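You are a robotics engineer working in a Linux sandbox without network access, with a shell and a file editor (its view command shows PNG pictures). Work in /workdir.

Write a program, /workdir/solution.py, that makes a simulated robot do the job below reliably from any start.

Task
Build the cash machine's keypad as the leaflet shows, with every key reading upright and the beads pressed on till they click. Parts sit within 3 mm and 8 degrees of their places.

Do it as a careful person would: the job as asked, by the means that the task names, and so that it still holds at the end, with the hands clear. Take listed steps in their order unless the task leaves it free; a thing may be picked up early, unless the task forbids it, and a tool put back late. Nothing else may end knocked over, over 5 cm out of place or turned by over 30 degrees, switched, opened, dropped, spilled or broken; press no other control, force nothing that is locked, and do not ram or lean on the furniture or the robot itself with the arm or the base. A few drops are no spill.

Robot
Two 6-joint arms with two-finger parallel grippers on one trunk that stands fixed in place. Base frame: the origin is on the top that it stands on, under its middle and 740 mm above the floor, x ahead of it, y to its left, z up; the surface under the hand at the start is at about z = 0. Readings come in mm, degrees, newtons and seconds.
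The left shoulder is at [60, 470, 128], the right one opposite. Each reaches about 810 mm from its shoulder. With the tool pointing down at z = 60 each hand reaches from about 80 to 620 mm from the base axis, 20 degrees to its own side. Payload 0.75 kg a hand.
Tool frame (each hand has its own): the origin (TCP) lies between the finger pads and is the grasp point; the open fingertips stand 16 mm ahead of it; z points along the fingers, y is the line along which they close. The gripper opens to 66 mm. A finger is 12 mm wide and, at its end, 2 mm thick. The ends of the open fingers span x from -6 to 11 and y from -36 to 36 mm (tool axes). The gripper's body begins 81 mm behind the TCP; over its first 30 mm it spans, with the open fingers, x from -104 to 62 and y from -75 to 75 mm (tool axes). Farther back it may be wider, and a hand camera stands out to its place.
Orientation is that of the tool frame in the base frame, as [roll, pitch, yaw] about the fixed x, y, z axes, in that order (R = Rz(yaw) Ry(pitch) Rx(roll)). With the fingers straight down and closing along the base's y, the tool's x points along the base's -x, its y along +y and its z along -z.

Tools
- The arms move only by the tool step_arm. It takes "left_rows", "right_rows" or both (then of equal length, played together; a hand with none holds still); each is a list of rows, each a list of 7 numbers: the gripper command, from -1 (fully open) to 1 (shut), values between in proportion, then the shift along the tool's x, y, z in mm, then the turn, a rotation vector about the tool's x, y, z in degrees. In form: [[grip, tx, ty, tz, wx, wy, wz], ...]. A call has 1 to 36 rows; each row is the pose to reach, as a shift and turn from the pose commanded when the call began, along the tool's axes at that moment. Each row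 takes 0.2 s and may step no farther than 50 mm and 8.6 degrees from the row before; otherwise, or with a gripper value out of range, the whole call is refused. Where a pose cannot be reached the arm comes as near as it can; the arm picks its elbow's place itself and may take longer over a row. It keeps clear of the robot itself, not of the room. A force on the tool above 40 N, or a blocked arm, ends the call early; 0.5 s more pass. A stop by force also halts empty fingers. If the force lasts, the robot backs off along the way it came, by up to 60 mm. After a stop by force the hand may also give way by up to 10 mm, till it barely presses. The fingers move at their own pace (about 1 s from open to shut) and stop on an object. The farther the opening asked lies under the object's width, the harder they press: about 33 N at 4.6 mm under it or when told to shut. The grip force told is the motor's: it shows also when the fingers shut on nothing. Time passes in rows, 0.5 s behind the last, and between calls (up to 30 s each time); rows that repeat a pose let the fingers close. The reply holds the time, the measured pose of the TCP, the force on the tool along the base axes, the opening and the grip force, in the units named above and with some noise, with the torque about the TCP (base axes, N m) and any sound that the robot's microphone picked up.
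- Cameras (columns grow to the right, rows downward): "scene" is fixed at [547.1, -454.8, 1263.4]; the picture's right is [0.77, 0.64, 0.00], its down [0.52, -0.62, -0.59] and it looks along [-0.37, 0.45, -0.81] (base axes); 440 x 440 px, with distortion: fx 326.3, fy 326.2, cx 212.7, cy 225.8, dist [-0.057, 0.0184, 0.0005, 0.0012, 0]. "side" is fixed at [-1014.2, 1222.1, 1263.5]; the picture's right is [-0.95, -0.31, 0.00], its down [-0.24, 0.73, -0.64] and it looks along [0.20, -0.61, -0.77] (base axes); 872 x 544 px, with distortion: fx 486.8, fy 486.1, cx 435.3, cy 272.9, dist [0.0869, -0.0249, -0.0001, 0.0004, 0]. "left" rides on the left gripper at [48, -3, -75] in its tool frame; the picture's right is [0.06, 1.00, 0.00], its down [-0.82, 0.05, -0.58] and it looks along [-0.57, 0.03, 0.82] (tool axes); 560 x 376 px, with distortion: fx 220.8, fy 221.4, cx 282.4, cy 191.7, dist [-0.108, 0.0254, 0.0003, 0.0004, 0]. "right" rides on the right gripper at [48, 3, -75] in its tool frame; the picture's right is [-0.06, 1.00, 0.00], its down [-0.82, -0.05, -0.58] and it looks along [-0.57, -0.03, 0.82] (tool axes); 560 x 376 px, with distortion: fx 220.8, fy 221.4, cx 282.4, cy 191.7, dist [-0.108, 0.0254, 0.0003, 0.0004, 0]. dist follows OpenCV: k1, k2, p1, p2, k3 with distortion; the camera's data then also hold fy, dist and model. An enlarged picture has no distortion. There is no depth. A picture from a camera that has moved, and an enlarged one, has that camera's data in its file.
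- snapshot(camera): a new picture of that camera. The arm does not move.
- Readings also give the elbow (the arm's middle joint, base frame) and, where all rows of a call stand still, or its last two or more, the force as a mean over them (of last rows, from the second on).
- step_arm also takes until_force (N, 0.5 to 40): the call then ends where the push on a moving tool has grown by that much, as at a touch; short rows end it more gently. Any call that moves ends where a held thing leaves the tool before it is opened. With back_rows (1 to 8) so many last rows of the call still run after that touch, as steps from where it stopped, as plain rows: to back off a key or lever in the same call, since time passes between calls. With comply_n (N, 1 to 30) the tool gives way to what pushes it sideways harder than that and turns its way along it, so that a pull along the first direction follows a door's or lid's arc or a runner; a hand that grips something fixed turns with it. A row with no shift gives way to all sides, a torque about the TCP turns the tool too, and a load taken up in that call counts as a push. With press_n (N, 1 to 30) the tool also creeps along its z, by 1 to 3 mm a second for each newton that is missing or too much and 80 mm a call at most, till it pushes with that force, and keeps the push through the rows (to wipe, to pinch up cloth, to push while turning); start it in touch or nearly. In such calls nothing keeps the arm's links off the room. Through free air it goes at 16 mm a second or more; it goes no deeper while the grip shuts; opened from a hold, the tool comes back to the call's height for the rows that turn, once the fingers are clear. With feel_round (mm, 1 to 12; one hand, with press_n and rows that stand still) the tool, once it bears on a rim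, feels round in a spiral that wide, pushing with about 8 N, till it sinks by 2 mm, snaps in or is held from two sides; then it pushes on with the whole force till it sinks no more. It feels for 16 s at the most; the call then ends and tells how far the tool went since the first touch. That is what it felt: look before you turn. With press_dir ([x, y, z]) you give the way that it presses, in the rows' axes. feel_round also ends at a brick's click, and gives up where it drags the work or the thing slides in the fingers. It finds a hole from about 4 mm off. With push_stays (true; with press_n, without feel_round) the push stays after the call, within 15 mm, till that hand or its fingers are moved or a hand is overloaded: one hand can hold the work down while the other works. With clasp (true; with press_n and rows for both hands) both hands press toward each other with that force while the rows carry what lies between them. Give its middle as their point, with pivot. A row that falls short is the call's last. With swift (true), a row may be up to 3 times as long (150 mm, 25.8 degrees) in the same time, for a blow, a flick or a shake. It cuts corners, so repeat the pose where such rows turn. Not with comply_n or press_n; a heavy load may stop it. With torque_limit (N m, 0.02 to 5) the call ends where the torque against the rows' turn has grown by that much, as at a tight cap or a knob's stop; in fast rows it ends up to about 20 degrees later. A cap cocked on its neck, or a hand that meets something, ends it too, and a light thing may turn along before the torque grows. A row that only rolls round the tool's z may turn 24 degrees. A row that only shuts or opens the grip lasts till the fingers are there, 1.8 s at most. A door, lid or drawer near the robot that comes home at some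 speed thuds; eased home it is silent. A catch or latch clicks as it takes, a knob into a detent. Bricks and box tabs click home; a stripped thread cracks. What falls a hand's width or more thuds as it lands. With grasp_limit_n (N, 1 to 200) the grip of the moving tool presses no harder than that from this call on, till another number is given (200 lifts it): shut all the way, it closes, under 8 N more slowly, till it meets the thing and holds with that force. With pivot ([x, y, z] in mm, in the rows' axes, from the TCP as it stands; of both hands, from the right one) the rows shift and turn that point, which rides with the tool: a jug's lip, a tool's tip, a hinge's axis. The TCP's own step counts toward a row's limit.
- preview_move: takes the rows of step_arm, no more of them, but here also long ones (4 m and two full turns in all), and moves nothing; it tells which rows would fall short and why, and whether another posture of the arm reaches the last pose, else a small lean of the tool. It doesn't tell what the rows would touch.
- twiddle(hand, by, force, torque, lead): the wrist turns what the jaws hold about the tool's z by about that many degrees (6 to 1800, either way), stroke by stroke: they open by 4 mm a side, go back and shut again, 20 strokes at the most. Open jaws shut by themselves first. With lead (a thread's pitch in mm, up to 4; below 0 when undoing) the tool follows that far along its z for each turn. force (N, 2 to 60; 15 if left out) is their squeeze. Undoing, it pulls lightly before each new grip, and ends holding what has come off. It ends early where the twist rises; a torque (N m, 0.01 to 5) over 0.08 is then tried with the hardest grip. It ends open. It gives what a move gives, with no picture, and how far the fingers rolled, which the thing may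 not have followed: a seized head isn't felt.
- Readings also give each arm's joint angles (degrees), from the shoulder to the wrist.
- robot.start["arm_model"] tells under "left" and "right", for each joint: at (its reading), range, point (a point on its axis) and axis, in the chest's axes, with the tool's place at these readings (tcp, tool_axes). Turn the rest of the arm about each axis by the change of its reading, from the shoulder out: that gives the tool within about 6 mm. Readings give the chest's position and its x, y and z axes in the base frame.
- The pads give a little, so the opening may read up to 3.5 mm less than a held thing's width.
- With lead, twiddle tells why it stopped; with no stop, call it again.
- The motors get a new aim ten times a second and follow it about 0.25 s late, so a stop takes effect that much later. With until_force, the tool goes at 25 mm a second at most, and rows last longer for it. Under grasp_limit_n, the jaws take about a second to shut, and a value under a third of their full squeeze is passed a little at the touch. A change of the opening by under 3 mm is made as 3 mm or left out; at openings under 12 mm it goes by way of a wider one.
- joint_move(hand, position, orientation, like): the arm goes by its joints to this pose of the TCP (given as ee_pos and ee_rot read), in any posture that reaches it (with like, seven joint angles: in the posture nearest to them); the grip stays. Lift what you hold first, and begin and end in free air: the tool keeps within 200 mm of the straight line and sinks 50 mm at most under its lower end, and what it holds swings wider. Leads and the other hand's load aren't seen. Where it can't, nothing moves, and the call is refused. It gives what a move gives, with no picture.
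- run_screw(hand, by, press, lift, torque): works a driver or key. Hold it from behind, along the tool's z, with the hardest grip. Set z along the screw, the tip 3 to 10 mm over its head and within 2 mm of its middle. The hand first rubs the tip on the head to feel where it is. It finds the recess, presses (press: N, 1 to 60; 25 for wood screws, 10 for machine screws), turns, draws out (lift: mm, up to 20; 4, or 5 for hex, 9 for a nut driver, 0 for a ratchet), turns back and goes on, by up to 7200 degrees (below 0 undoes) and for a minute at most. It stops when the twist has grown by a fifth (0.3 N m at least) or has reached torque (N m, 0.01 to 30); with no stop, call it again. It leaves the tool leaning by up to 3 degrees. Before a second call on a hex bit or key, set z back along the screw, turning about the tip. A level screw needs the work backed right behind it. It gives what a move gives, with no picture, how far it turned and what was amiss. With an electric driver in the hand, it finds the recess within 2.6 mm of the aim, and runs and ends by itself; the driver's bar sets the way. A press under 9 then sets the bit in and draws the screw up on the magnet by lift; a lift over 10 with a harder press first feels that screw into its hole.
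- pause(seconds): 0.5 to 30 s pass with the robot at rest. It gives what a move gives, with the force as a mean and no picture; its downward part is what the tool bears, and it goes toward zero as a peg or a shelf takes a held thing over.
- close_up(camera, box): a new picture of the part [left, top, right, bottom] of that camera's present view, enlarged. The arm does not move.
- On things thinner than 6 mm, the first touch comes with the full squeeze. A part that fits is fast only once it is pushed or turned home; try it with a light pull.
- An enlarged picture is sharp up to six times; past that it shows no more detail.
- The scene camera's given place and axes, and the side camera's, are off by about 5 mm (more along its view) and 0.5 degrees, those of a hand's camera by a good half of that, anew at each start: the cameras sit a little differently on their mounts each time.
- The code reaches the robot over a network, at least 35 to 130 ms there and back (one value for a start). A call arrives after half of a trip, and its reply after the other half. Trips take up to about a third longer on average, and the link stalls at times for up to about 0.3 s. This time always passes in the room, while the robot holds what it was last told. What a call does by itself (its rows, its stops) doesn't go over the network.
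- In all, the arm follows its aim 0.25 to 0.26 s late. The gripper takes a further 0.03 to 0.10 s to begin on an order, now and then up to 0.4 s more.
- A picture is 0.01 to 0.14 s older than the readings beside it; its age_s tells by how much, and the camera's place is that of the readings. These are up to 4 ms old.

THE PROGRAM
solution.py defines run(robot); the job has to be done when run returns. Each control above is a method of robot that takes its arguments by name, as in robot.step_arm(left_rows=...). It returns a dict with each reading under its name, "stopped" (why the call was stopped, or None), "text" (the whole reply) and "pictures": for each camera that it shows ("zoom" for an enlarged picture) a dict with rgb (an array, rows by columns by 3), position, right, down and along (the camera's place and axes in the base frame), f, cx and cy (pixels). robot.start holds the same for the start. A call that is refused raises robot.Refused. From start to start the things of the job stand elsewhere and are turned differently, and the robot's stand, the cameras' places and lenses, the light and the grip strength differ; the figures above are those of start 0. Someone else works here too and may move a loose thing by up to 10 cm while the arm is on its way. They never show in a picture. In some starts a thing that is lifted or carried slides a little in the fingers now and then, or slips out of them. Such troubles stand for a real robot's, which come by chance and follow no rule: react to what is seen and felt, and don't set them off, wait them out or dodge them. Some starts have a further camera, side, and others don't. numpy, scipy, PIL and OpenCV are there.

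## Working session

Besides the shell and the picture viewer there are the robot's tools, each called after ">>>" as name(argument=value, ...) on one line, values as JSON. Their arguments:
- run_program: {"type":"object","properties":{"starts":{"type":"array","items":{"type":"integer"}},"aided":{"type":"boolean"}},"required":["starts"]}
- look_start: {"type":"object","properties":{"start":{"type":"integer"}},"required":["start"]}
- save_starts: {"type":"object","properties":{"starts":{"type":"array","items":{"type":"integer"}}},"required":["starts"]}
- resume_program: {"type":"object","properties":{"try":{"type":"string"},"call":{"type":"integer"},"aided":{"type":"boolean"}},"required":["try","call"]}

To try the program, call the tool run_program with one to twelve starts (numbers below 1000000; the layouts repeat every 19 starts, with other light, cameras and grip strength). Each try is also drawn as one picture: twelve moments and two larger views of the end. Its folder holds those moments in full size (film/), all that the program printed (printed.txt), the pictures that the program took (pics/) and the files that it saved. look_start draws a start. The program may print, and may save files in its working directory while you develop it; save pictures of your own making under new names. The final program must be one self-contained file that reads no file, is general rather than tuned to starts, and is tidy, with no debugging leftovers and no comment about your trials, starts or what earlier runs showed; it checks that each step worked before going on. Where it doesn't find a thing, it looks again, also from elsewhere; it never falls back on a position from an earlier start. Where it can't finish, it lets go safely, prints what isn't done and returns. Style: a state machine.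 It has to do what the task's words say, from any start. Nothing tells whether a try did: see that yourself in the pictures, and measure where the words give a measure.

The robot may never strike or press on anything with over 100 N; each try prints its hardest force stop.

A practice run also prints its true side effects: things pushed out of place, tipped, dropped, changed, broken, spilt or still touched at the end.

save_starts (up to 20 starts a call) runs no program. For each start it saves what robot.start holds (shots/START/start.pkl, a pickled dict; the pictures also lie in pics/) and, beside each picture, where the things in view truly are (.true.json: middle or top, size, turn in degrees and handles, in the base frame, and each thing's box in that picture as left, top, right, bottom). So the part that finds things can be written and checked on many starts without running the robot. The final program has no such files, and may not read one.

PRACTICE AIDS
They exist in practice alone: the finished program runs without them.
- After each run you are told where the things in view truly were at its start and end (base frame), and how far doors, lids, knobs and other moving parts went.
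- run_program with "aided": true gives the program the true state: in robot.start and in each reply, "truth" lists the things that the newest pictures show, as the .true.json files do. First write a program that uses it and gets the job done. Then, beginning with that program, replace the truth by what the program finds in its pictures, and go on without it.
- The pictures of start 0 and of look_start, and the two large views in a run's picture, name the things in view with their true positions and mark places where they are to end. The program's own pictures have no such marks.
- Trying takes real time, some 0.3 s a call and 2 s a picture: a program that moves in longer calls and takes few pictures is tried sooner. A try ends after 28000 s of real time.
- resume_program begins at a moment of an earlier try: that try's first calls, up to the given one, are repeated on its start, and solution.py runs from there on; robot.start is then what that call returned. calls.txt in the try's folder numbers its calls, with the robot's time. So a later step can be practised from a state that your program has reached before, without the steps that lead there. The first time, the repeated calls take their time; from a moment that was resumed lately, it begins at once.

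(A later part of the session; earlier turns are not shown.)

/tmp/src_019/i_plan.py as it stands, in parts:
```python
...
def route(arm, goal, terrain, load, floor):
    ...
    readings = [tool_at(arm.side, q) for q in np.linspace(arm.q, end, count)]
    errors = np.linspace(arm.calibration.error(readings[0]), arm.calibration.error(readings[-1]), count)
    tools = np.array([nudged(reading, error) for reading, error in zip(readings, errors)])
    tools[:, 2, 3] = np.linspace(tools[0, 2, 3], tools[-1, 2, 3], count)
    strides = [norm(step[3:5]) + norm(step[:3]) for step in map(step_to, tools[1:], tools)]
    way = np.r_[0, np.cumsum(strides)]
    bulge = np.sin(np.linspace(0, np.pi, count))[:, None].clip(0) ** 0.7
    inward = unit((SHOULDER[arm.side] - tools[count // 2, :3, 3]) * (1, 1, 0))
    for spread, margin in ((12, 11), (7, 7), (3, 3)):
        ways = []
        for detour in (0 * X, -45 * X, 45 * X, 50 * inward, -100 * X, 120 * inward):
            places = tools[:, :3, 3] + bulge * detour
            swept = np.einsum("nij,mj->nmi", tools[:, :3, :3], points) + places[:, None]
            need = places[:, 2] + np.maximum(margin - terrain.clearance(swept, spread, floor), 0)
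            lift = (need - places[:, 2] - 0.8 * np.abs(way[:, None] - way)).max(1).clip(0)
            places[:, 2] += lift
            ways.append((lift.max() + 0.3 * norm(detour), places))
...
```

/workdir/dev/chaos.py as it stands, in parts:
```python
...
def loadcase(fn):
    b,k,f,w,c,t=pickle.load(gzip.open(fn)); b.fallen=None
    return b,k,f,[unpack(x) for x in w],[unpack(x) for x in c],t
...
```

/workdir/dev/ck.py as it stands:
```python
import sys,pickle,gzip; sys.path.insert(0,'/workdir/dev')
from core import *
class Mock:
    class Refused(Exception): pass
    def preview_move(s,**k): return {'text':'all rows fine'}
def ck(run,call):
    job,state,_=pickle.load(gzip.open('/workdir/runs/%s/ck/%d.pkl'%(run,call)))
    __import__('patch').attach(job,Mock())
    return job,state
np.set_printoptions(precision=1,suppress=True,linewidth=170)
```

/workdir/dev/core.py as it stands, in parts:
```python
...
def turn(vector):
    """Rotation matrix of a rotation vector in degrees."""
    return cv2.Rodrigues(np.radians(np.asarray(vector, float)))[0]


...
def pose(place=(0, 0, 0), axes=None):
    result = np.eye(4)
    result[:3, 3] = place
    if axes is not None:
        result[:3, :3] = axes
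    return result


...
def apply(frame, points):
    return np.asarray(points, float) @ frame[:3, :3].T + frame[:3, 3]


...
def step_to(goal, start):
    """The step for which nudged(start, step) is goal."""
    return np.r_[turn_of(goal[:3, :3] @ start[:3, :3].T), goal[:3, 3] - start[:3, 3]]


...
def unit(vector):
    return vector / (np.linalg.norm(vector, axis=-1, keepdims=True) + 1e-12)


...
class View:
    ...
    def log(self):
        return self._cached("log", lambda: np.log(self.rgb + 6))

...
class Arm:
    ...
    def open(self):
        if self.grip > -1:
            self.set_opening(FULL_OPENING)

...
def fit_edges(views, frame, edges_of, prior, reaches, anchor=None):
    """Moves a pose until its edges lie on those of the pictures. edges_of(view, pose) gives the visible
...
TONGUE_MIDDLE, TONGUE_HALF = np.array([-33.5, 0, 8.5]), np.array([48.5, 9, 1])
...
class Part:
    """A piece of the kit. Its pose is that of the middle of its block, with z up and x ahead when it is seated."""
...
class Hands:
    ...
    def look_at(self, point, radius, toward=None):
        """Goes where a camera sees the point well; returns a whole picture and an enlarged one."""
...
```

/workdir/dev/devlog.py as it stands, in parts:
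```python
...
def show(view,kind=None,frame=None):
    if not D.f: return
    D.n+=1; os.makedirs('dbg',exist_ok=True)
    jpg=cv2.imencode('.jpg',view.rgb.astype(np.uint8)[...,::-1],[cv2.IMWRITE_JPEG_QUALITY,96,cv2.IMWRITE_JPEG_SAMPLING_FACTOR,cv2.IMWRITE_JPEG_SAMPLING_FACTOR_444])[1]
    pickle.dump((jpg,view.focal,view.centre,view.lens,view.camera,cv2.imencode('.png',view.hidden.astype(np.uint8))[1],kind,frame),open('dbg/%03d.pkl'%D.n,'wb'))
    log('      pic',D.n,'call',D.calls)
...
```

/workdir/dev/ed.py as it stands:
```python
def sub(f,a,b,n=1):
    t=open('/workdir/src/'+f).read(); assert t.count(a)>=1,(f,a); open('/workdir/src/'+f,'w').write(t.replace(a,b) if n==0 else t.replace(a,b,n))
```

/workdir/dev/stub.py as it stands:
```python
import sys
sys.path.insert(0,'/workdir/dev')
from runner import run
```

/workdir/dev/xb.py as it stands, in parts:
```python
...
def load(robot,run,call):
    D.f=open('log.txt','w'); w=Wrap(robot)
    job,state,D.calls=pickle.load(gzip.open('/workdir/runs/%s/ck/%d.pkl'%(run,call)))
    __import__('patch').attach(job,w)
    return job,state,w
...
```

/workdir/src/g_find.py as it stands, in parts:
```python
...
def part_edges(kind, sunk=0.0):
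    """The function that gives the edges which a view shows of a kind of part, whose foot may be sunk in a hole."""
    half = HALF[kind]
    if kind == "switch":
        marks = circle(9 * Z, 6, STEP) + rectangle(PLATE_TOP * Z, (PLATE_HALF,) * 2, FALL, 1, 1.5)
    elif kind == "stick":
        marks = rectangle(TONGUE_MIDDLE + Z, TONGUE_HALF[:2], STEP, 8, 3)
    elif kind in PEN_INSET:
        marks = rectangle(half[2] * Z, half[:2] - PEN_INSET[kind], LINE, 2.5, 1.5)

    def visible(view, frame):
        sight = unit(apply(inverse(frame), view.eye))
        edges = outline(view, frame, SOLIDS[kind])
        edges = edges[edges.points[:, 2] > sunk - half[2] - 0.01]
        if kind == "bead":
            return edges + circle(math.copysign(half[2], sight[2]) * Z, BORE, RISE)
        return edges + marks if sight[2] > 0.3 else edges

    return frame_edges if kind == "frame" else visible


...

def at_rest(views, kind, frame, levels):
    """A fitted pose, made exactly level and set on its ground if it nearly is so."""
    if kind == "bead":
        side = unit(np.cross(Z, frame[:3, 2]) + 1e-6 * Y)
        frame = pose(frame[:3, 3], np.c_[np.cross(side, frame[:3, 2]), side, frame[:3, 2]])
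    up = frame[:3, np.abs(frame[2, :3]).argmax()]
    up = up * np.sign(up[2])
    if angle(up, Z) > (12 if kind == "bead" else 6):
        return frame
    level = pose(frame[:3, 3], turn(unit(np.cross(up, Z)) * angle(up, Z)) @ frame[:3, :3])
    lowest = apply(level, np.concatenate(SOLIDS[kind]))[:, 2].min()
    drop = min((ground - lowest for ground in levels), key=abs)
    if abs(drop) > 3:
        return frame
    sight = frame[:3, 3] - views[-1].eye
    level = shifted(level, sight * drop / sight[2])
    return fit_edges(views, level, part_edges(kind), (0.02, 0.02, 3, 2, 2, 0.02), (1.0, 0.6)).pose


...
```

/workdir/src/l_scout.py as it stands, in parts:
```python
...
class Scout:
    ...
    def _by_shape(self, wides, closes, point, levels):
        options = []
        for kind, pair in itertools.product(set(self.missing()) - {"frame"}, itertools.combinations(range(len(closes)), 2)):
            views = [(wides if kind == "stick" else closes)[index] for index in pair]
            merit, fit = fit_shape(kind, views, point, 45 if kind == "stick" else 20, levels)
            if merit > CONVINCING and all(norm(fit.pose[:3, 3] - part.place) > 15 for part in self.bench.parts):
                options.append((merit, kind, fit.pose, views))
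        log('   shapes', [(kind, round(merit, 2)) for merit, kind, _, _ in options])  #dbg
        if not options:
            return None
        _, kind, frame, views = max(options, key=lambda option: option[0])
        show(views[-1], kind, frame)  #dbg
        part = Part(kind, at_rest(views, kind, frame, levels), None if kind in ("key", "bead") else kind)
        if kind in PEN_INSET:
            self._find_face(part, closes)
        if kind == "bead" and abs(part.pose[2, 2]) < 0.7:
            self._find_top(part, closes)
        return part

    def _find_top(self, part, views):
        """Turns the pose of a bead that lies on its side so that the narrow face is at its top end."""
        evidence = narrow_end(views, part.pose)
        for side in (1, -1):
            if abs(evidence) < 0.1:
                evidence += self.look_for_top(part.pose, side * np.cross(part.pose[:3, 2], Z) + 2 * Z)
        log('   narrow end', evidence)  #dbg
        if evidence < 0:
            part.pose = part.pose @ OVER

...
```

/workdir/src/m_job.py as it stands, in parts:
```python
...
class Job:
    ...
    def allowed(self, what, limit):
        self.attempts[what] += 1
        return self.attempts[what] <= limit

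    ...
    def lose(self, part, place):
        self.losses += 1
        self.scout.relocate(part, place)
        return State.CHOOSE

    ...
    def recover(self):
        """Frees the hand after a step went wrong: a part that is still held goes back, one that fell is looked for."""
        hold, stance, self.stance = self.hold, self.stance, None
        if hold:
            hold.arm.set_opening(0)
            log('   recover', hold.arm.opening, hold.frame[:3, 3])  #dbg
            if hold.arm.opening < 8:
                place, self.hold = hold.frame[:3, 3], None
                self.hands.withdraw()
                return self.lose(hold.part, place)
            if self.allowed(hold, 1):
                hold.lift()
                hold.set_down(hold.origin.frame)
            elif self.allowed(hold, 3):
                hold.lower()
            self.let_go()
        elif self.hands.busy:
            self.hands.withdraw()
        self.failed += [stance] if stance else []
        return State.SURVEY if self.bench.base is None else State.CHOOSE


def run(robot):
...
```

```bash
cd /workdir; cat > /tmp/e1.py <<'EOF'
from ed import sub
sub('g_find.py','''def at_rest(views, kind, frame, levels):''','''def stick_ends(view, frame):
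    edges = part_edges("stick")(view, frame)
    return edges[np.abs(edges.points[:, 0] + 45) > 29]


def fit_stick(views, frame):
    """Of the stick's poses that have the tongue much where a given one has it, the fit whose ends match the views best."""
    fits = []
    for way, shift in itertools.product((0 * X, X, Y, Z), (0, -8, 8, -16, 16)):
        rival = frame @ pose(TONGUE_MIDDLE + shift * X, turn(way * 180)) @ pose(-TONGUE_MIDDLE)
        fit = fit_edges(views, rival, part_edges("stick"), (6, 6, 6, 5, 5, 5), (4, 2.5, 1.5, 1.0, 0.6))
        fit.support *= fit_edges(views, fit.pose, stick_ends, (0.3,) * 6, (0.6,)).support
        fits.append(fit)
    log('   stick', [round(float(max(f.support for f in fits[k:k + 5])), 2) for k in range(0, 20, 5)])  #dbg
    return max(fits, key=lambda fit: fit.support)


def at_rest(views, kind, frame, levels):''')
sub('l_scout.py','''        show(views[-1], kind, frame)  #dbg
        part = Part(''','''        if kind == "stick":
            views = views + self._look_across(frame)
            frame = fit_stick(views, frame).pose
        show(views[-1], kind, frame)  #dbg
        part = Part(''')
sub('l_scout.py','''    def _find_top(self, part, views):''','''    def _look_across(self, frame):
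        """Views of the whole stick from both its sides, which tell its ends apart."""
        views, across = [], unit(np.cross(frame[:3, 0], Z))
        for side in (1, -1):
            with contextlib.suppress(Trouble):
                views.append(self.hands.look_at(apply(frame, TONGUE_MIDDLE), 60, unit(side * across + 1.3 * Z))[1])
        return views

    def _find_top(self, part, views):''')
EOF
cd dev; cat ed.py; PYTHONPATH=. python3 /tmp/e1.py; cd ..; sh dev/build.sh; cat dev/q18.py
cat > dev/q19.py <<'EOF'
from ck import *
import chaos,glob,time
GT=pickle.load(open('/tmp/gt.pkl','rb')); print(list(GT))
for fn in sorted(glob.glob('/workdir/runs/023_start*/drops/0.pkl')):
    if 'start0/' in fn: continue
    b,k,f,W,C,t=chaos.loadcase(fn); g=GT[fn]
    for way in (0*X,Y,Z):
        t0=time.time()
        r=g@pose(TONGUE_MIDDLE+9*X,turn(way*180))@pose(-TONGUE_MIDDLE)
        fit=fit_stick(C,r); print(fn[18:-12],'%.1fs'%(time.time()-t0),round(fit.support,2),step_to(fit.pose,g))
EOF
cd dev; python3 q19.py
```

```text
def sub(f,a,b,n=1):
    t=open('/workdir/src/'+f).read(); assert t.count(a)>=1,(f,a); open('/workdir/src/'+f,'w').write(t.replace(a,b) if n==0 else t.replace(a,b,n))
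from ck import *
import chaos,glob,time,pickle
from devlog import sheet,overlay
GT={}; ims=[]
for fn in sorted(glob.glob('/workdir/runs/023_start*/drops/*.pkl')):
    if 'start0/' in fn: continue
    b,k,f,W,C,t=chaos.loadcase(fn)
    tr=[x for x in t if k in x['name']][0]; mid=np.array(tr['centre'])+(4,2,0); V=C if k=='stick' else W
    off=np.array((-33.5,0,1)) if k=='stick' else 0*Z; best=None; tilt=tr.get('tilt',0)
    for yaw in (tr['yaw']+90,tr['yaw']-90):
      for az in range(0,360,30 if tilt else 360):
        R=turn(turn(Z*az)@X*tilt)@turn(Z*yaw); g=pose(mid-R@off,R)
        fit=fit_edges(V,g,part_edges(k),(8,8,8,4,4,3),(6,4,2,1.2,.8,.5))
        if best is None or fit.support>best.support: best=fit
    GT[fn]=best.pose; print(fn[18:],tr['centre'],tr['yaw'],tilt,'%.2f'%best.support,flush=True)
    if k=='stick' and ('t15' in fn or 't36' in fn):
        for v in V[:3]:
            d=edge_distances(v,v.scale(mid)); im=overlay(v,k,best.pose); im[d.min(0)==0]=255; ims.append(im)
pickle.dump(GT,open('/tmp/gt.pkl','wb')); sheet(ims,3,460)
['/workdir/runs/023_start15/drops/0.pkl', '/workdir/runs/023_start15/drops/1.pkl', '/workdir/runs/023_start18/drops/0.pkl', '/workdir/runs/023_start18/drops/1.pkl', '/workdir/runs/023_start31/drops/0.pkl', '/workdir/runs/023_start31/drops/1.pkl', '/workdir/runs/023_start36/drops/0.pkl', '/workdir/runs/023_start36/drops/1.pkl', '/workdir/runs/023_start45/drops/0.pkl', '/workdir/runs/023_start45/drops/1.pkl', '/workdir/runs/023_start49/drops/0.pkl', '/workdir/runs/023_start49/drops/1.pkl', '/workdir/runs/023_start85/drops/0.pkl', '/workdir/runs/023_start85/drops/1.pkl']
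start15 1.2s 0.21 [ -4.8   1.7  -5.3 -18.9   0.8 -16.3]
start15 1.3s 0.21 [ -4.8   1.7  -5.3 -18.9   0.8 -16.3]
start15 1.4s 0.21 [ -4.8   1.7  -5.3 -18.9   0.8 -16.3]
start18 1.4s 0.8 [ 0.  0. -0. -0.  0.  0.]
start18 1.3s 0.8 [ 0.  0. -0. -0.  0.  0.]
start18 1.2s 0.8 [ 0.  0. -0. -0.  0.  0.]
start31 1.3s 0.7 [-0.  0. -0. -0.  0.  0.]
start31 1.2s 0.7 [-0.  0. -0. -0.  0.  0.]
start31 1.3s 0.7 [-0.  0. -0. -0.  0.  0.]
start36 1.3s 0.71 [ 0.  0. -0. -0. -0.  0.]
start36 1.4s 0.71 [ 0.  0. -0. -0. -0.  0.]
start36 1.4s 0.71 [ 0.  0. -0. -0. -0.  0.]
start45 1.3s 0.81 [ 0.  0.  0. -0.  0.  0.]
start45 1.4s 0.81 [ 0.  0.  0. -0.  0.  0.]
start45 1.4s 0.81 [ 0.  0.  0. -0.  0.  0.]
start49 1.4s 0.59 [-5.2 -1.6 -1.3 -0.2 -0.6  0.7]
start49 1.4s 0.59 [-5.2 -1.6 -1.3 -0.2 -0.6  0.7]
start49 1.3s 0.59 [-5.2 -1.6 -1.3 -0.2 -0.6  0.7]
start85 1.6s 0.56 [-1.5  0.5 -0.  -0.  -0.1  0. ]
start85 1.5s 0.56 [-1.5  0.5 -0.  -0.  -0.1  0. ]
start85 1.3s 0.56 [-1.5  0.5 -0.  -0.  -0.1  0. ]
```

```bash
cd /workdir; cat > /tmp/e2.py <<'EOF'
from ed import sub
sub('i_plan.py','''    for spread, margin in ((12, 11), (7, 7), (3, 3)):''','''    bulky = len(load) and np.ptp(load, axis=0).max() > 80
    for spread, margin in ((15, 24), (12, 11), (7, 7), (3, 3))[0 if bulky else 1:]:''')
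sub('m_job.py','''        self.failed += [stance] if stance else []
        return''','''        self.failed += [stance] if stance else []
        if stance and not self.allowed(("trouble", self.part), 2):
            return self.lose(self.part, self.part.place)
        return''')
EOF
cd dev; PYTHONPATH=. python3 /tmp/e2.py; cd ..; sh dev/build.sh; cp dev/stub.py solution.py; df -h /workdir | tail -1; du -sh runs
```

```text
/dev/vda        252G  6.4G   75G   8% /
4.6G	runs
```

>>> save_starts(starts=[200,201,202,203,204,205,206,207,208,209,210,211,212,213,214,215,216,217,218,219])

```text
shots/200: start.pkl, pics/000_scene.true.json, pics/000_right.true.json, pics/000_left.true.json, pics/000_side.true.json
start 201: the simulator could not run this start; take another
shots/202: start.pkl, pics/000_scene.true.json, pics/000_right.true.json, pics/000_left.true.json, pics/000_side.true.json
shots/203: start.pkl, pics/000_scene.true.json, pics/000_right.true.json, pics/000_left.true.json, pics/000_side.true.json
start 204: the simulator could not run this start; take another
shots/205: start.pkl, pics/000_scene.true.json, pics/000_right.true.json, pics/000_left.true.json, pics/000_side.true.json
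shots/206: start.pkl, pics/000_scene.true.json, pics/000_right.true.json, pics/000_left.true.json, pics/000_side.true.json
shots/207: start.pkl, pics/000_scene.true.json, pics/000_right.true.json, pics/000_left.true.json, pics/000_side.true.json
shots/208: start.pkl, pics/000_scene.true.json, pics/000_right.true.json, pics/000_left.true.json, pics/000_side.true.json
shots/209: start.pkl, pics/000_scene.true.json, pics/000_right.true.json, pics/000_left.true.json, pics/000_side.true.json
shots/210: start.pkl, pics/000_scene.true.json, pics/000_right.true.json, pics/000_left.true.json, pics/000_side.true.json
start 211: the simulator could not run this start; take another
shots/212: start.pkl, pics/000_scene.true.json, pics/000_right.true.json, pics/000_left.true.json, pics/000_side.true.json
shots/213: start.pkl, pics/000_scene.true.json, pics/000_right.true.json, pics/000_left.true.json, pics/000_side.true.json
shots/214: start.pkl, pics/000_scene.true.json, pics/000_right.true.json, pics/000_left.true.json, pics/000_side.true.json
shots/215: start.pkl, pics/000_scene.true.json, pics/000_right.true.json, pics/000_left.true.json, pics/000_side.true.json
shots/216: start.pkl, pics/000_scene.true.json, pics/000_right.true.json, pics/000_left.true.json, pics/000_side.true.json
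shots/217: start.pkl, pics/000_scene.true.json, pics/000_right.true.json, pics/000_left.true.json, pics/000_side.true.json
start 218: the simulator could not run this start; take another
shots/219: start.pkl, pics/000_scene.true.json, pics/000_right.true.json, pics/000_left.true.json, pics/000_side.true.json
```

```bash
cd /workdir; grep -h "END calls" runs/019*/log.txt; free -m | head -2
```

```text
END calls 355 t 538.30 MB 240
END calls 348 t 523.10 MB 238
END calls 1318 t 1913.50 MB 242
END calls 918 t 1294.50 MB 222
END calls 869 t 1664.40 MB 238
END calls 1360 t 1929.90 MB 237
END calls 958 t 1329.90 MB 223
END calls 1077 t 1502.30 MB 239
END calls 894 t 1196.30 MB 238
END calls 975 t 1415.90 MB 224
               total        used        free      shared  buff/cache   available
Mem:            3984         355        3554          13         322        3629
```

>>> run_program(starts=[202,205,206,207,208,209,210,212,213,214,215,216])

```text
start 202: the program ran to its end; ended at 1170 s after 870 calls; force stops 0; side effects: none; picture: runs/025_start202/film.png
truly, at the start (base frame, mm): push switch middle [474.0, -188.0, 16.0], turned 159.0 degrees; spring stick middle [406.0, 115.0, 16.0], turned -90.0 degrees; key frame middle [400.0, -365.0, 23.0], turned -90.0 degrees; number one key middle [502.0, 167.0, 16.0], turned -32.0 degrees; number two key middle [128.0, -173.0, 11.0], turned -97.0 degrees; number three key middle [271.0, 251.0, 19.0], turned -174.0 degrees; number four key middle [351.0, 154.0, 19.0], turned 82.0 degrees; number five key middle [194.0, -466.0, 13.0], turned -87.0 degrees; number six key middle [441.0, 276.0, 19.0], turned 6.0 degrees; number seven key middle [205.0, -332.0, 15.0], turned 60.0 degrees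; number eight key middle [277.0, 58.0, 19.0], turned -147.0 degrees; number nine key middle [355.0, 67.0, 19.0], turned -164.0 degrees; cancel key middle [322.0, 234.0, 19.0], turned -162.0 degrees; confirm key middle [265.0, -336.0, 19.0], turned -179.0 degrees; red bead middle [484.0, 67.0, 16.0], turned -89.0 degrees; red bead middle [451.0, 57.0, 16.0], turned 46.0 degrees
truly, at the end (base frame, mm): push switch middle [299.0, -166.0, 22.0], turned 90.0 degrees; spring stick middle [329.0, -165.0, 22.0], turned -90.0 degrees; key frame middle [331.0, -109.0, 35.0], turned -90.0 degrees; number one key middle [369.0, -44.0, 43.0], turned -90.0 degrees; number two key middle [369.0, -82.0, 43.0], turned -90.0 degrees; number three key middle [369.0, -120.0, 43.0], turned -90.0 degrees; number four key middle [332.0, -44.0, 43.0], turned -90.0 degrees; number five key middle [332.0, -81.0, 43.0], turned -90.0 degrees; number six key middle [331.0, -120.0, 43.0], turned -90.0 degrees; number seven key middle [293.0, -43.0, 43.0], turned -90.0 degrees; number eight key middle [292.0, -81.0, 43.0], turned -90.0 degrees; number nine key middle [293.0, -118.0, 43.0], turned -90.0 degrees; cancel key middle [361.0, -166.0, 41.0], turned -90.0 degrees; confirm key middle [306.0, -166.0, 41.0], turned -90.0 degrees; red bead middle [331.0, -202.0, 46.0], turned 52.0 degrees; red bead middle [269.0, -20.0, 46.0], turned -52.0 degrees
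Trouble at 7: a move of the right arm was cut short
The keypad is built.

start 205: the program ran to its end; ended at 1336 s after 935 calls; force stops 0; side effects: none; picture: runs/025_start205/film.png
truly, at the start (base frame, mm): push switch middle [508.0, 143.0, 11.0], turned -72.0 degrees; spring stick middle [406.0, 165.0, 16.0], turned -90.0 degrees; key frame middle [400.0, -315.0, 23.0], turned -90.0 degrees; number one key middle [441.0, 303.0, 19.0], turned -90.0 degrees; number two key middle [149.0, -125.0, 11.0], turned -19.0 degrees; number three key middle [228.0, 251.0, 19.0], turned 129.0 degrees; number four key middle [389.0, 298.0, 19.0], turned 102.0 degrees; number five key middle [327.0, -445.0, 19.0], turned 167.0 degrees; number six key middle [297.0, 323.0, 19.0], turned -146.0 degrees; number seven key middle [201.0, -155.0, 11.0], turned 90.0 degrees; number eight key middle [219.0, 79.0, 19.0], turned 60.0 degrees; number nine key middle [451.0, 117.0, 19.0], turned 109.0 degrees; cancel key middle [298.0, 231.0, 19.0], turned 130.0 degrees; confirm key middle [199.0, -373.0, 16.0], turned -72.0 degrees; red bead middle [430.0, 51.0, 16.0], turned 122.0 degrees; red bead middle [446.0, -88.0, 16.0], turned -149.0 degrees
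truly, at the end (base frame, mm): spring stick middle [329.0, -116.0, 22.0], turned -90.0 degrees; key frame middle [330.0, -59.0, 35.0], turned -90.0 degrees; number one key middle [369.0, 7.0, 43.0], turned -90.0 degrees; number two key middle [368.0, -32.0, 43.0], turned -90.0 degrees; number three key middle [368.0, -70.0, 43.0], turned -90.0 degrees; number four key middle [330.0, 7.0, 43.0], turned -90.0 degrees; number five key middle [329.0, -32.0, 43.0], turned -90.0 degrees; number six key middle [330.0, -69.0, 43.0], turned -91.0 degrees; number seven key middle [293.0, 7.0, 43.0], turned -90.0 degrees; number eight key middle [291.0, -31.0, 43.0], turned -90.0 degrees; number nine key middle [292.0, -69.0, 43.0], turned -90.0 degrees; cancel key middle [361.0, -116.0, 41.0], turned -90.0 degrees; confirm key middle [306.0, -115.0, 41.0], turned -90.0 degrees; red bead middle [393.0, 30.0, 46.0], turned -81.0 degrees; red bead middle [269.0, 30.0, 46.0], turned -110.0 degrees; red bead middle [330.0, -152.0, 46.0], turned -17.0 degrees
Trouble at 1: the fingers did not close on the key
The keypad is built.

start 206: the program ran to its end; ended at 1048 s after 805 calls; force stops 0; side effects: none; picture: runs/025_start206/film.png
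truly, at the start (base frame, mm): push switch middle [358.0, 78.0, 16.0], turned 46.0 degrees; spring stick middle [447.0, 54.0, 16.0], turned 12.0 degrees; key frame middle [350.0, -365.0, 23.0], turned -90.0 degrees; number one key middle [308.0, 295.0, 11.0], turned 94.0 degrees; number two key middle [97.0, -212.0, 11.0], turned 75.0 degrees; number three key middle [435.0, 140.0, 19.0], turned -89.0 degrees; number four key middle [380.0, 125.0, 19.0], turned 46.0 degrees; number five key middle [173.0, -398.0, 19.0], turned 119.0 degrees; number six key middle [365.0, 271.0, 19.0], turned -23.0 degrees; number seven key middle [120.0, -312.0, 11.0], turned 88.0 degrees; number eight key middle [352.0, 213.0, 19.0], turned -153.0 degrees; number nine key middle [291.0, 108.0, 19.0], turned 165.0 degrees; cancel key middle [455.0, 242.0, 16.0], turned -61.0 degrees; confirm key middle [229.0, -376.0, 19.0], turned -23.0 degrees; red bead middle [427.0, -119.0, 16.0], turned 138.0 degrees; red bead middle [297.0, -240.0, 16.0], turned -92.0 degrees
truly, at the end (base frame, mm): spring stick middle [279.0, -165.0, 22.0], turned -90.0 degrees; key frame middle [281.0, -109.0, 35.0], turned -90.0 degrees; number one key middle [319.0, -43.0, 43.0], turned -90.0 degrees; number two key middle [319.0, -81.0, 43.0], turned -90.0 degrees; number three key middle [318.0, -119.0, 43.0], turned -90.0 degrees; number four key middle [281.0, -43.0, 43.0], turned -90.0 degrees; number five key middle [281.0, -81.0, 43.0], turned -90.0 degrees; number six key middle [280.0, -118.0, 43.0], turned -90.0 degrees; number seven key middle [243.0, -42.0, 43.0], turned -90.0 degrees; number eight key middle [243.0, -81.0, 43.0], turned -89.0 degrees; number nine key middle [242.0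, -118.0, 43.0], turned -91.0 degrees; cancel key middle [312.0, -164.0, 41.0], turned -90.0 degrees; confirm key middle [256.0, -165.0, 41.0], turned -90.0 degrees; red bead middle [280.0, -202.0, 46.0], turned -39.0 degrees; red bead middle [342.0, -20.0, 46.0], turned 38.0 degrees; yellow painting t-shirt middle [305.0, 421.0, 35.0], its own corners (two of the hem, then the upper outer ends) [[309.0, 502.0, 2.0], [328.0, 426.0, 1.0], [207.0, 405.0, 1.0], [378.0, 482.0, 3.0]], the middle of its top edge [252.0, 329.0, 2.0], 17% lying open
The keypad is built.

start 207: the program ran to its end; ended at 1193 s after 863 calls; force stops 0; side effects: none; picture: runs/025_start207/film.png
truly, at the start (base frame, mm): push switch middle [403.0, -45.0, 16.0], turned 149.0 degrees; spring stick middle [357.0, 215.0, 16.0], turned -90.0 degrees; key frame middle [350.0, -265.0, 23.0], turned -90.0 degrees; number one key middle [182.0, 125.0, 19.0], turned 48.0 degrees; number two key middle [241.0, -155.0, 19.0], turned 106.0 degrees; number three key middle [158.0, 199.0, 16.0], turned 134.0 degrees; number four key middle [224.0, 283.0, 19.0], turned -176.0 degrees; number five key middle [187.0, -312.0, 19.0], turned -59.0 degrees; number six key middle [204.0, 359.0, 19.0], turned 110.0 degrees; number seven key middle [94.0, -88.0, 11.0], turned -55.0 degrees; number eight key middle [253.0, 365.0, 19.0], turned -49.0 degrees; number nine key middle [322.0, 146.0, 19.0], turned 159.0 degrees; cancel key middle [158.0, 311.0, 17.0], turned 78.0 degrees; confirm key middle [162.0, -250.0, 18.0], turned -91.0 degrees; red bead middle [383.0, -87.0, 16.0], turned -20.0 degrees; red bead middle [467.0, 67.0, 8.0], turned 96.0 degrees
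truly, at the end (base frame, mm): spring stick middle [279.0, -66.0, 22.0], turned -90.0 degrees; key frame middle [281.0, -10.0, 35.0], turned -90.0 degrees; number one key middle [318.0, 57.0, 43.0], turned -90.0 degrees; number two key middle [319.0, 18.0, 43.0], turned -90.0 degrees; number three key middle [319.0, -19.0, 43.0], turned -90.0 degrees; number four key middle [281.0, 56.0, 43.0], turned -90.0 degrees; number five key middle [281.0, 18.0, 43.0], turned -90.0 degrees; number six key middle [281.0, -20.0, 43.0], turned -90.0 degrees; number seven key middle [242.0, 56.0, 43.0], turned -90.0 degrees; number eight key middle [242.0, 18.0, 43.0], turned -90.0 degrees; number nine key middle [242.0, -19.0, 43.0], turned -90.0 degrees; cancel key middle [312.0, -66.0, 41.0], turned -90.0 degrees; confirm key middle [256.0, -66.0, 41.0], turned -90.0 degrees; red bead middle [342.0, 80.0, 46.0], turned -138.0 degrees; red bead middle [281.0, -102.0, 46.0], turned -22.0 degrees; yellow painting t-shirt middle [305.0, 521.0, 35.0], its own corners (two of the hem, then the upper outer ends) [[310.0, 602.0, 2.0], [328.0, 526.0, 1.0], [207.0, 505.0, 1.0], [378.0, 582.0, 3.0]], the middle of its top edge [252.0, 429.0, 2.0], 17% lying open
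The keypad is built.

start 208: the program ran to its end; ended at 1306 s after 914 calls; force stops 0; side effects: none; picture: runs/025_start208/film.png
truly, at the start (base frame, mm): push switch middle [508.0, -10.0, 11.0], turned -83.0 degrees; spring stick middle [406.0, 215.0, 16.0], turned -90.0 degrees; key frame middle [400.0, -265.0, 23.0], turned -90.0 degrees; number one key middle [250.0, 167.0, 19.0], turned -111.0 degrees; number two key middle [216.0, -83.0, 19.0], turned 136.0 degrees; number three key middle [277.0, 283.0, 19.0], turned 65.0 degrees; number four key middle [480.0, 317.0, 19.0], turned 31.0 degrees; number five key middle [241.0, -302.0, 19.0], turned -93.0 degrees; number six key middle [305.0, 358.0, 19.0], turned 81.0 degrees; number seven key middle [140.0, -59.0, 11.0], turned -58.0 degrees; number eight key middle [493.0, 259.0, 19.0], turned 136.0 degrees; number nine key middle [521.0, 20.0, 13.0], turned 79.0 degrees; cancel key middle [357.0, 269.0, 19.0], turned 38.0 degrees; confirm key middle [248.0, -382.0, 19.0], turned -109.0 degrees; red bead middle [440.0, 161.0, 16.0], turned 118.0 degrees; red bead middle [487.0, 188.0, 16.0], turned 0.0 degrees
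truly, at the end (base frame, mm): spring stick middle [329.0, -66.0, 22.0], turned -90.0 degrees; key frame middle [331.0, -11.0, 35.0], turned -90.0 degrees; number one key middle [370.0, 55.0, 43.0], turned -90.0 degrees; number two key middle [369.0, 17.0, 43.0], turned -90.0 degrees; number three key middle [369.0, -21.0, 43.0], turned -90.0 degrees; number four key middle [332.0, 55.0, 43.0], turned -90.0 degrees; number five key middle [332.0, 17.0, 43.0], turned -90.0 degrees; number six key middle [331.0, -21.0, 43.0], turned -90.0 degrees; number seven key middle [294.0, 55.0, 43.0], turned -90.0 degrees; number eight key middle [294.0, 17.0, 43.0], turned -90.0 degrees; number nine key middle [293.0, -21.0, 43.0], turned -90.0 degrees; cancel key middle [362.0, -67.0, 41.0], turned -90.0 degrees; confirm key middle [306.0, -67.0, 41.0], turned -90.0 degrees; red bead middle [393.0, 80.0, 46.0], turned -66.0 degrees; red bead middle [269.0, 80.0, 46.0], turned 85.0 degrees; red bead middle [331.0, -102.0, 46.0], turned -85.0 degrees
The keypad is built.

start 209: the program ran to its end; ended at 1465 s after 1099 calls; force stops 0; side effects: none; picture: runs/025_start209/film.png
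truly, at the start (base frame, mm): push switch middle [336.0, 220.0, 16.0], turned -101.0 degrees; spring stick middle [425.0, 252.0, 23.0], turned -102.0 degrees; key frame middle [350.0, -215.0, 23.0], turned -90.0 degrees; number one key middle [205.0, 401.0, 19.0], turned 33.0 degrees; number two key middle [103.0, 18.0, 11.0], turned -165.0 degrees; number three key middle [172.0, 67.0, 19.0], turned 1.0 degrees; number four key middle [458.0, 322.0, 15.0], turned 127.0 degrees; number five key middle [229.0, -210.0, 19.0], turned 42.0 degrees; number six key middle [142.0, 141.0, 13.0], turned 78.0 degrees; number seven key middle [94.0, -117.0, 11.0], turned -172.0 degrees; number eight key middle [331.0, 387.0, 19.0], turned -135.0 degrees; number nine key middle [399.0, 56.0, 19.0], turned 159.0 degrees; cancel key middle [418.0, 418.0, 19.0], turned 44.0 degrees; confirm key middle [169.0, -251.0, 19.0], turned 87.0 degrees; red bead middle [406.0, 205.0, 16.0], turned 13.0 degrees; red bead middle [410.0, 0.0, 16.0], turned 53.0 degrees
truly, at the end (base frame, mm): spring stick middle [279.0, -16.0, 22.0], turned -90.0 degrees; key frame middle [281.0, 41.0, 35.0], turned -90.0 degrees; number one key middle [320.0, 106.0, 43.0], turned -90.0 degrees; number two key middle [320.0, 69.0, 43.0], turned -90.0 degrees; number three key middle [320.0, 30.0, 43.0], turned -90.0 degrees; number four key middle [282.0, 106.0, 43.0], turned -90.0 degrees; number five key middle [282.0, 68.0, 43.0], turned -90.0 degrees; number six key middle [282.0, 31.0, 43.0], turned -90.0 degrees; number seven key middle [244.0, 106.0, 43.0], turned -90.0 degrees; number eight key middle [244.0, 69.0, 43.0], turned -90.0 degrees; cancel key middle [313.0, -15.0, 41.0], turned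 -90.0 degrees; confirm key middle [257.0, -16.0, 41.0], turned -90.0 degrees; red bead middle [342.0, 131.0, 46.0], turned -159.0 degrees; red bead middle [218.0, 131.0, 46.0], turned -121.0 degrees; red bead middle [281.0, -51.0, 46.0], turned 157.0 degrees; folded red t-shirt middle [310.0, -503.0, 31.0], turned -89.0 degrees
The keypad is built.

start 210: the program ran to its end; ended at 1383 s after 917 calls; force stops 0; side effects: none; picture: runs/025_start210/film.png
truly, at the start (base frame, mm): push switch middle [357.0, 93.0, 16.0], turned -67.0 degrees; spring stick middle [487.0, 47.0, 16.0], turned -4.0 degrees; key frame middle [400.0, -365.0, 23.0], turned -90.0 degrees; number one key middle [218.0, 310.0, 11.0], turned 123.0 degrees; number two key middle [93.0, -155.0, 11.0], turned 162.0 degrees; number three key middle [281.0, 46.0, 19.0], turned 78.0 degrees; number four key middle [367.0, 255.0, 19.0], turned 55.0 degrees; number five key middle [270.0, -385.0, 19.0], turned -87.0 degrees; number six key middle [490.0, 203.0, 19.0], turned 95.0 degrees; number seven key middle [219.0, -225.0, 19.0], turned 2.0 degrees; number eight key middle [482.0, 245.0, 19.0], turned -81.0 degrees; number nine key middle [372.0, 23.0, 19.0], turned 52.0 degrees; cancel key middle [483.0, 154.0, 19.0], turned 96.0 degrees; confirm key middle [247.0, -455.0, 19.0], turned -45.0 degrees; red bead middle [504.0, -189.0, 8.0], turned -104.0 degrees; red bead middle [446.0, -55.0, 16.0], turned -77.0 degrees
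truly, at the end (base frame, mm): push switch middle [299.0, -165.0, 22.0], turned -180.0 degrees; spring stick middle [329.0, -166.0, 22.0], turned -90.0 degrees; key frame middle [331.0, -108.0, 35.0], turned -90.0 degrees; number one key middle [368.0, -43.0, 43.0], turned -90.0 degrees; number two key middle [369.0, -80.0, 43.0], turned -90.0 degrees; number three key middle [369.0, -118.0, 43.0], turned -90.0 degrees; number four key middle [330.0, -42.0, 43.0], turned -90.0 degrees; number five key middle [331.0, -80.0, 43.0], turned -90.0 degrees; number six key middle [330.0, -118.0, 43.0], turned -90.0 degrees; number seven key middle [293.0, -43.0, 43.0], turned -90.0 degrees; number eight key middle [292.0, -80.0, 43.0], turned -90.0 degrees; number nine key middle [293.0, -118.0, 43.0], turned -90.0 degrees; cancel key middle [361.0, -164.0, 41.0], turned -90.0 degrees; confirm key middle [305.0, -165.0, 41.0], turned -90.0 degrees; red bead middle [331.0, -201.0, 46.0], turned 100.0 degrees; red bead middle [393.0, -19.0, 46.0], turned -60.0 degrees
Trouble at bead 2: the fingers sit too low on the bead
The keypad is built.

start 212: the program ran to its end; ended at 1193 s after 868 calls; force stops 0; side effects: none; picture: runs/025_start212/film.png
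truly, at the start (base frame, mm): push switch middle [458.0, -4.0, 16.0], turned -109.0 degrees; spring stick middle [406.0, 115.0, 16.0], turned -90.0 degrees; key frame middle [400.0, -365.0, 23.0], turned -90.0 degrees; number one key middle [518.0, 147.0, 13.0], turned 160.0 degrees; number two key middle [138.0, -241.0, 11.0], turned -2.0 degrees; number three key middle [220.0, 55.0, 19.0], turned -172.0 degrees; number four key middle [438.0, 179.0, 19.0], turned -139.0 degrees; number five key middle [270.0, -385.0, 19.0], turned -87.0 degrees; number six key middle [269.0, 164.0, 19.0], turned 20.0 degrees; number seven key middle [139.0, -182.0, 11.0], turned 50.0 degrees; number eight key middle [346.0, 184.0, 19.0], turned 133.0 degrees; number nine key middle [373.0, 70.0, 19.0], turned 84.0 degrees; cancel key middle [211.0, -52.0, 18.0], turned 87.0 degrees; confirm key middle [233.0, -433.0, 19.0], turned 78.0 degrees; red bead middle [514.0, -114.0, 8.0], turned -96.0 degrees; red bead middle [444.0, -128.0, 16.0], turned -139.0 degrees
truly, at the end (base frame, mm): push switch middle [299.0, -165.0, 22.0], turned -180.0 degrees; spring stick middle [329.0, -165.0, 22.0], turned -90.0 degrees; key frame middle [331.0, -109.0, 35.0], turned -90.0 degrees; number one key middle [368.0, -43.0, 43.0], turned -90.0 degrees; number two key middle [368.0, -81.0, 43.0], turned -90.0 degrees; number three key middle [368.0, -119.0, 43.0], turned -90.0 degrees; number four key middle [330.0, -43.0, 43.0], turned -90.0 degrees; number five key middle [331.0, -81.0, 43.0], turned -90.0 degrees; number six key middle [331.0, -120.0, 43.0], turned -90.0 degrees; number seven key middle [292.0, -43.0, 43.0], turned -90.0 degrees; number eight key middle [293.0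, -81.0, 43.0], turned -90.0 degrees; number nine key middle [293.0, -119.0, 43.0], turned -90.0 degrees; cancel key middle [361.0, -165.0, 41.0], turned -90.0 degrees; confirm key middle [305.0, -166.0, 41.0], turned -90.0 degrees; red bead middle [331.0, -201.0, 46.0], turned -111.0 degrees; red bead middle [393.0, -19.0, 46.0], turned 113.0 degrees
The keypad is built.

start 213: the program ran to its end; ended at 1256 s after 898 calls; force stops 0; side effects: none; picture: runs/025_start213/film.png
truly, at the start (base frame, mm): push switch middle [441.0, 75.0, 16.0], turned 81.0 degrees; spring stick middle [406.0, 115.0, 16.0], turned -90.0 degrees; key frame middle [400.0, -365.0, 23.0], turned -90.0 degrees; number one key middle [240.0, 276.0, 19.0], turned 61.0 degrees; number three key middle [332.0, 45.0, 19.0], turned -4.0 degrees; number four key middle [333.0, 261.0, 19.0], turned 80.0 degrees; number five key middle [225.0, -387.0, 19.0], turned -112.0 degrees; number six key middle [399.0, 194.0, 19.0], turned -86.0 degrees; number seven key middle [166.0, -241.0, 11.0], turned -68.0 degrees; number eight key middle [465.0, 187.0, 19.0], turned 116.0 degrees; number nine key middle [453.0, 0.0, 19.0], turned 129.0 degrees; cancel key middle [311.0, 108.0, 19.0], turned -176.0 degrees; confirm key middle [234.0, -444.0, 19.0], turned -62.0 degrees; red bead middle [449.0, -211.0, 16.0], turned -119.0 degrees; red bead middle [516.0, -151.0, 8.0], turned 92.0 degrees; keypad base middle [330.0, -110.0, 29.0], turned -90.0 degrees
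truly, at the end (base frame, mm): push switch middle [299.0, -165.0, 22.0], turned 0.0 degrees; spring stick middle [329.0, -165.0, 22.0], turned -90.0 degrees; key frame middle [331.0, -108.0, 35.0], turned -90.0 degrees; number one key middle [370.0, -43.0, 43.0], turned -90.0 degrees; number two key middle [370.0, -81.0, 43.0], turned -90.0 degrees; number three key middle [370.0, -119.0, 43.0], turned -90.0 degrees; number four key middle [332.0, -43.0, 43.0], turned -90.0 degrees; number five key middle [331.0, -81.0, 43.0], turned -90.0 degrees; number six key middle [331.0, -118.0, 43.0], turned -90.0 degrees; number seven key middle [293.0, -42.0, 43.0], turned -90.0 degrees; number eight key middle [293.0, -80.0, 43.0], turned -90.0 degrees; number nine key middle [293.0, -118.0, 43.0], turned -90.0 degrees; cancel key middle [362.0, -164.0, 41.0], turned -90.0 degrees; confirm key middle [306.0, -164.0, 41.0], turned -90.0 degrees; red bead middle [393.0, -19.0, 46.0], turned -86.0 degrees; red bead middle [269.0, -19.0, 46.0], turned -77.0 degrees
Trouble at bead 3: the spot for the bead is not free
The keypad is built.

start 214: the program ran to its end; ended at 1400 s after 988 calls; force stops 1, the hardest at 40 N; side effects: none; picture: runs/025_start214/film.png
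truly, at the start (base frame, mm): push switch middle [384.0, -131.0, 16.0], turned -120.0 degrees; spring stick middle [450.0, 130.0, 15.0], turned -56.0 degrees; key frame middle [350.0, -315.0, 23.0], turned -90.0 degrees; number one key middle [400.0, 285.0, 19.0], turned -136.0 degrees; number three key middle [283.0, 167.0, 19.0], turned -7.0 degrees; number four key middle [153.0, 127.0, 15.0], turned 25.0 degrees; number five key middle [151.0, -300.0, 14.0], turned 10.0 degrees; number six key middle [237.0, 343.0, 15.0], turned -162.0 degrees; number seven key middle [210.0, -275.0, 19.0], turned -82.0 degrees; number eight key middle [156.0, 0.0, 15.0], turned -82.0 degrees; number nine key middle [300.0, 85.0, 19.0], turned 158.0 degrees; cancel key middle [243.0, 109.0, 19.0], turned -74.0 degrees; confirm key middle [188.0, -395.0, 19.0], turned 144.0 degrees; red bead middle [391.0, -184.0, 16.0], turned -122.0 degrees; red bead middle [457.0, -88.0, 8.0], turned -110.0 degrees; red bead middle [464.0, 20.0, 8.0], turned -91.0 degrees
truly, at the end (base frame, mm): push switch middle [248.0, -115.0, 22.0], turned 179.0 degrees; spring stick middle [279.0, -115.0, 22.0], turned -90.0 degrees; key frame middle [281.0, -60.0, 35.0], turned -90.0 degrees; number one key middle [320.0, 5.0, 43.0], turned -90.0 degrees; number two key middle [319.0, -33.0, 43.0], turned -90.0 degrees; number three key middle [319.0, -71.0, 43.0], turned -90.0 degrees; number four key middle [281.0, 6.0, 43.0], turned -90.0 degrees; number five key middle [281.0, -32.0, 43.0], turned -90.0 degrees; number six key middle [281.0, -71.0, 43.0], turned -91.0 degrees; number seven key middle [244.0, 6.0, 43.0], turned -90.0 degrees; number eight key middle [243.0, -32.0, 43.0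], turned -90.0 degrees; number nine key middle [244.0, -71.0, 43.0], turned -90.0 degrees; cancel key middle [312.0, -117.0, 41.0], turned -90.0 degrees; confirm key middle [256.0, -117.0, 41.0], turned -90.0 degrees; red bead middle [343.0, 30.0, 46.0], turned -143.0 degrees; red bead middle [219.0, 31.0, 46.0], turned 38.0 degrees
Trouble at stick: a move of the left arm was cut short
The keypad is built.

start 215: the program ran to its end; ended at 1043 s after 797 calls; force stops 0; side effects: none; picture: runs/025_start215/film.png
truly, at the start (base frame, mm): push switch middle [359.0, 163.0, 16.0], turned -92.0 degrees; spring stick middle [357.0, 215.0, 16.0], turned -90.0 degrees; key frame middle [350.0, -265.0, 23.0], turned -90.0 degrees; number one key middle [287.0, 374.0, 19.0], turned -84.0 degrees; number three key middle [228.0, 391.0, 16.0], turned 155.0 degrees; number four key middle [151.0, 150.0, 15.0], turned -161.0 degrees; number five key middle [233.0, -278.0, 19.0], turned -60.0 degrees; number six key middle [149.0, 215.0, 14.0], turned -38.0 degrees; number seven key middle [122.0, -129.0, 11.0], turned -148.0 degrees; number eight key middle [364.0, 394.0, 15.0], turned 110.0 degrees; number nine key middle [290.0, 155.0, 19.0], turned -76.0 degrees; cancel key middle [438.0, 353.0, 19.0], turned 101.0 degrees; confirm key middle [190.0, -362.0, 19.0], turned -140.0 degrees; red bead middle [444.0, -8.0, 16.0], turned -30.0 degrees; red bead middle [416.0, -91.0, 16.0], turned -79.0 degrees; keypad base middle [280.0, -10.0, 29.0], turned -90.0 degrees
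truly, at the end (base frame, mm): push switch middle [248.0, -66.0, 22.0], turned -90.0 degrees; spring stick middle [279.0, -67.0, 22.0], turned -90.0 degrees; key frame middle [281.0, -11.0, 35.0], turned -90.0 degrees; number one key middle [319.0, 55.0, 43.0], turned -90.0 degrees; number two key middle [319.0, 17.0, 43.0], turned -91.0 degrees; number four key middle [282.0, 55.0, 43.0], turned -90.0 degrees; number five key middle [282.0, 18.0, 43.0], turned -90.0 degrees; number six key middle [281.0, -20.0, 43.0], turned -90.0 degrees; number seven key middle [244.0, 56.0, 43.0], turned -91.0 degrees; number eight key middle [243.0, 18.0, 43.0], turned -90.0 degrees; number nine key middle [243.0, -20.0, 43.0], turned -90.0 degrees; cancel key middle [312.0, -67.0, 41.0], turned -90.0 degrees; confirm key middle [255.0, -66.0, 41.0], turned -90.0 degrees; red bead middle [343.0, 80.0, 46.0], turned -24.0 degrees; red bead middle [280.0, -102.0, 46.0], turned 80.0 degrees; red bead middle [219.0, 80.0, 46.0], turned -39.0 degrees
The keypad is built.

start 216: the program ran to its end; ended at 1097 s after 814 calls; force stops 0; side effects: none; picture: runs/025_start216/film.png
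truly, at the start (base frame, mm): push switch middle [484.0, -167.0, 16.0], turned 130.0 degrees; spring stick middle [498.0, 70.0, 16.0], turned 163.0 degrees; key frame middle [400.0, -365.0, 23.0], turned -90.0 degrees; number one key middle [393.0, 128.0, 19.0], turned 4.0 degrees; number two key middle [138.0, -289.0, 11.0], turned -32.0 degrees; number three key middle [205.0, 167.0, 15.0], turned 16.0 degrees; number four key middle [407.0, 230.0, 19.0], turned 113.0 degrees; number five key middle [266.0, -446.0, 19.0], turned 42.0 degrees; number six key middle [456.0, 185.0, 19.0], turned -50.0 degrees; number seven key middle [67.0, -132.0, 11.0], turned -152.0 degrees; number eight key middle [209.0, 83.0, 17.0], turned -131.0 degrees; number nine key middle [446.0, -233.0, 19.0], turned 73.0 degrees; cancel key middle [238.0, 287.0, 17.0], turned 164.0 degrees; confirm key middle [204.0, -478.0, 16.0], turned -150.0 degrees; red bead middle [351.0, 47.0, 16.0], turned 140.0 degrees; red bead middle [487.0, -100.0, 16.0], turned 86.0 degrees
truly, at the end (base frame, mm): push switch middle [298.0, -165.0, 22.0], turned 90.0 degrees; spring stick middle [330.0, -165.0, 22.0], turned -90.0 degrees; key frame middle [330.0, -109.0, 35.0], turned -90.0 degrees; number one key middle [368.0, -43.0, 43.0], turned -90.0 degrees; number two key middle [369.0, -80.0, 43.0], turned -90.0 degrees; number three key middle [369.0, -118.0, 43.0], turned -90.0 degrees; number four key middle [330.0, -43.0, 43.0], turned -90.0 degrees; number five key middle [331.0, -81.0, 43.0], turned -90.0 degrees; number six key middle [330.0, -118.0, 43.0], turned -90.0 degrees; number seven key middle [293.0, -43.0, 43.0], turned -90.0 degrees; number eight key middle [293.0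, -81.0, 43.0], turned -90.0 degrees; number nine key middle [292.0, -119.0, 43.0], turned -90.0 degrees; cancel key middle [361.0, -164.0, 41.0], turned -89.0 degrees; confirm key middle [305.0, -166.0, 41.0], turned -90.0 degrees; red bead middle [269.0, -19.0, 46.0], turned 86.0 degrees; red bead middle [393.0, -19.0, 46.0], turned 154.0 degrees
The keypad is built.
```

```bash
cd /workdir; cp -r src /tmp/src_025; for d in runs/025_*; do echo "$d $(grep -c '== PICK' $d/log.txt) picks; $(grep -c '== STAGE' $d/log.txt) stages; $(grep -c '== SURVEY' $d/log.txt) surveys; $(grep -c '== DIAGNOSE' $d/log.txt) diag; $(grep -c '  down' $d/log.txt) downs; $(grep -c '^CHECK' $d/log.txt) checks; $(grep 'END calls' $d/log.txt)"; grep -n "TROUBLE\|NO MOVE" $d/log.txt; done; cat dev/lg.sh
```

```text
runs/025_start202 24 picks; 6 stages; 1 surveys; 0 diag; 20 downs; 31 checks; END calls 870 t 1170.40 MB 222
1304:TROUBLE a move of the right arm was cut short
runs/025_start205 38 picks; 4 stages; 1 surveys; 0 diag; 20 downs; 41 checks; END calls 935 t 1336.30 MB 222
758:TROUBLE the fingers did not close on the key
runs/025_start206 20 picks; 3 stages; 1 surveys; 2 diag; 19 downs; 35 checks; END calls 805 t 1047.60 MB 225
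runs/025_start207 30 picks; 4 stages; 1 surveys; 0 diag; 18 downs; 30 checks; END calls 863 t 1192.60 MB 225
runs/025_start208 23 picks; 4 stages; 3 surveys; 0 diag; 18 downs; 33 checks; END calls 914 t 1305.90 MB 239
runs/025_start209 29 picks; 4 stages; 2 surveys; 0 diag; 19 downs; 30 checks; END calls 1099 t 1464.80 MB 242
runs/025_start210 28 picks; 7 stages; 2 surveys; 0 diag; 19 downs; 29 checks; END calls 917 t 1383.00 MB 242
488:TROUBLE the fingers sit too low on the bead
runs/025_start212 24 picks; 6 stages; 2 surveys; 0 diag; 19 downs; 30 checks; END calls 868 t 1193.40 MB 236
runs/025_start213 29 picks; 8 stages; 1 surveys; 0 diag; 19 downs; 29 checks; END calls 898 t 1256.30 MB 223
582:TROUBLE the spot for the bead is not free
runs/025_start214 31 picks; 9 stages; 1 surveys; 0 diag; 24 downs; 33 checks; END calls 988 t 1400.10 MB 224
245:TROUBLE a move of the left arm was cut short
runs/025_start215 22 picks; 5 stages; 1 surveys; 0 diag; 18 downs; 31 checks; END calls 797 t 1043.40 MB 225
runs/025_start216 23 picks; 4 stages; 1 surveys; 0 diag; 24 downs; 29 checks; END calls 814 t 1097.00 MB 222
#!/bin/sh
# lg.sh run from_call to_call [extra exclude]
awk -v a=$2 -v b=$3 '/^==/{for(i=1;i<=NF;i++) if($i=="call") c=$(i+1)} c+0>=a&&c+0<=b' /workdir/runs/$1/log.txt | grep -vE "^   err|glance|TEXT|settled${4:+|$4}" | cut -c1-190
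```

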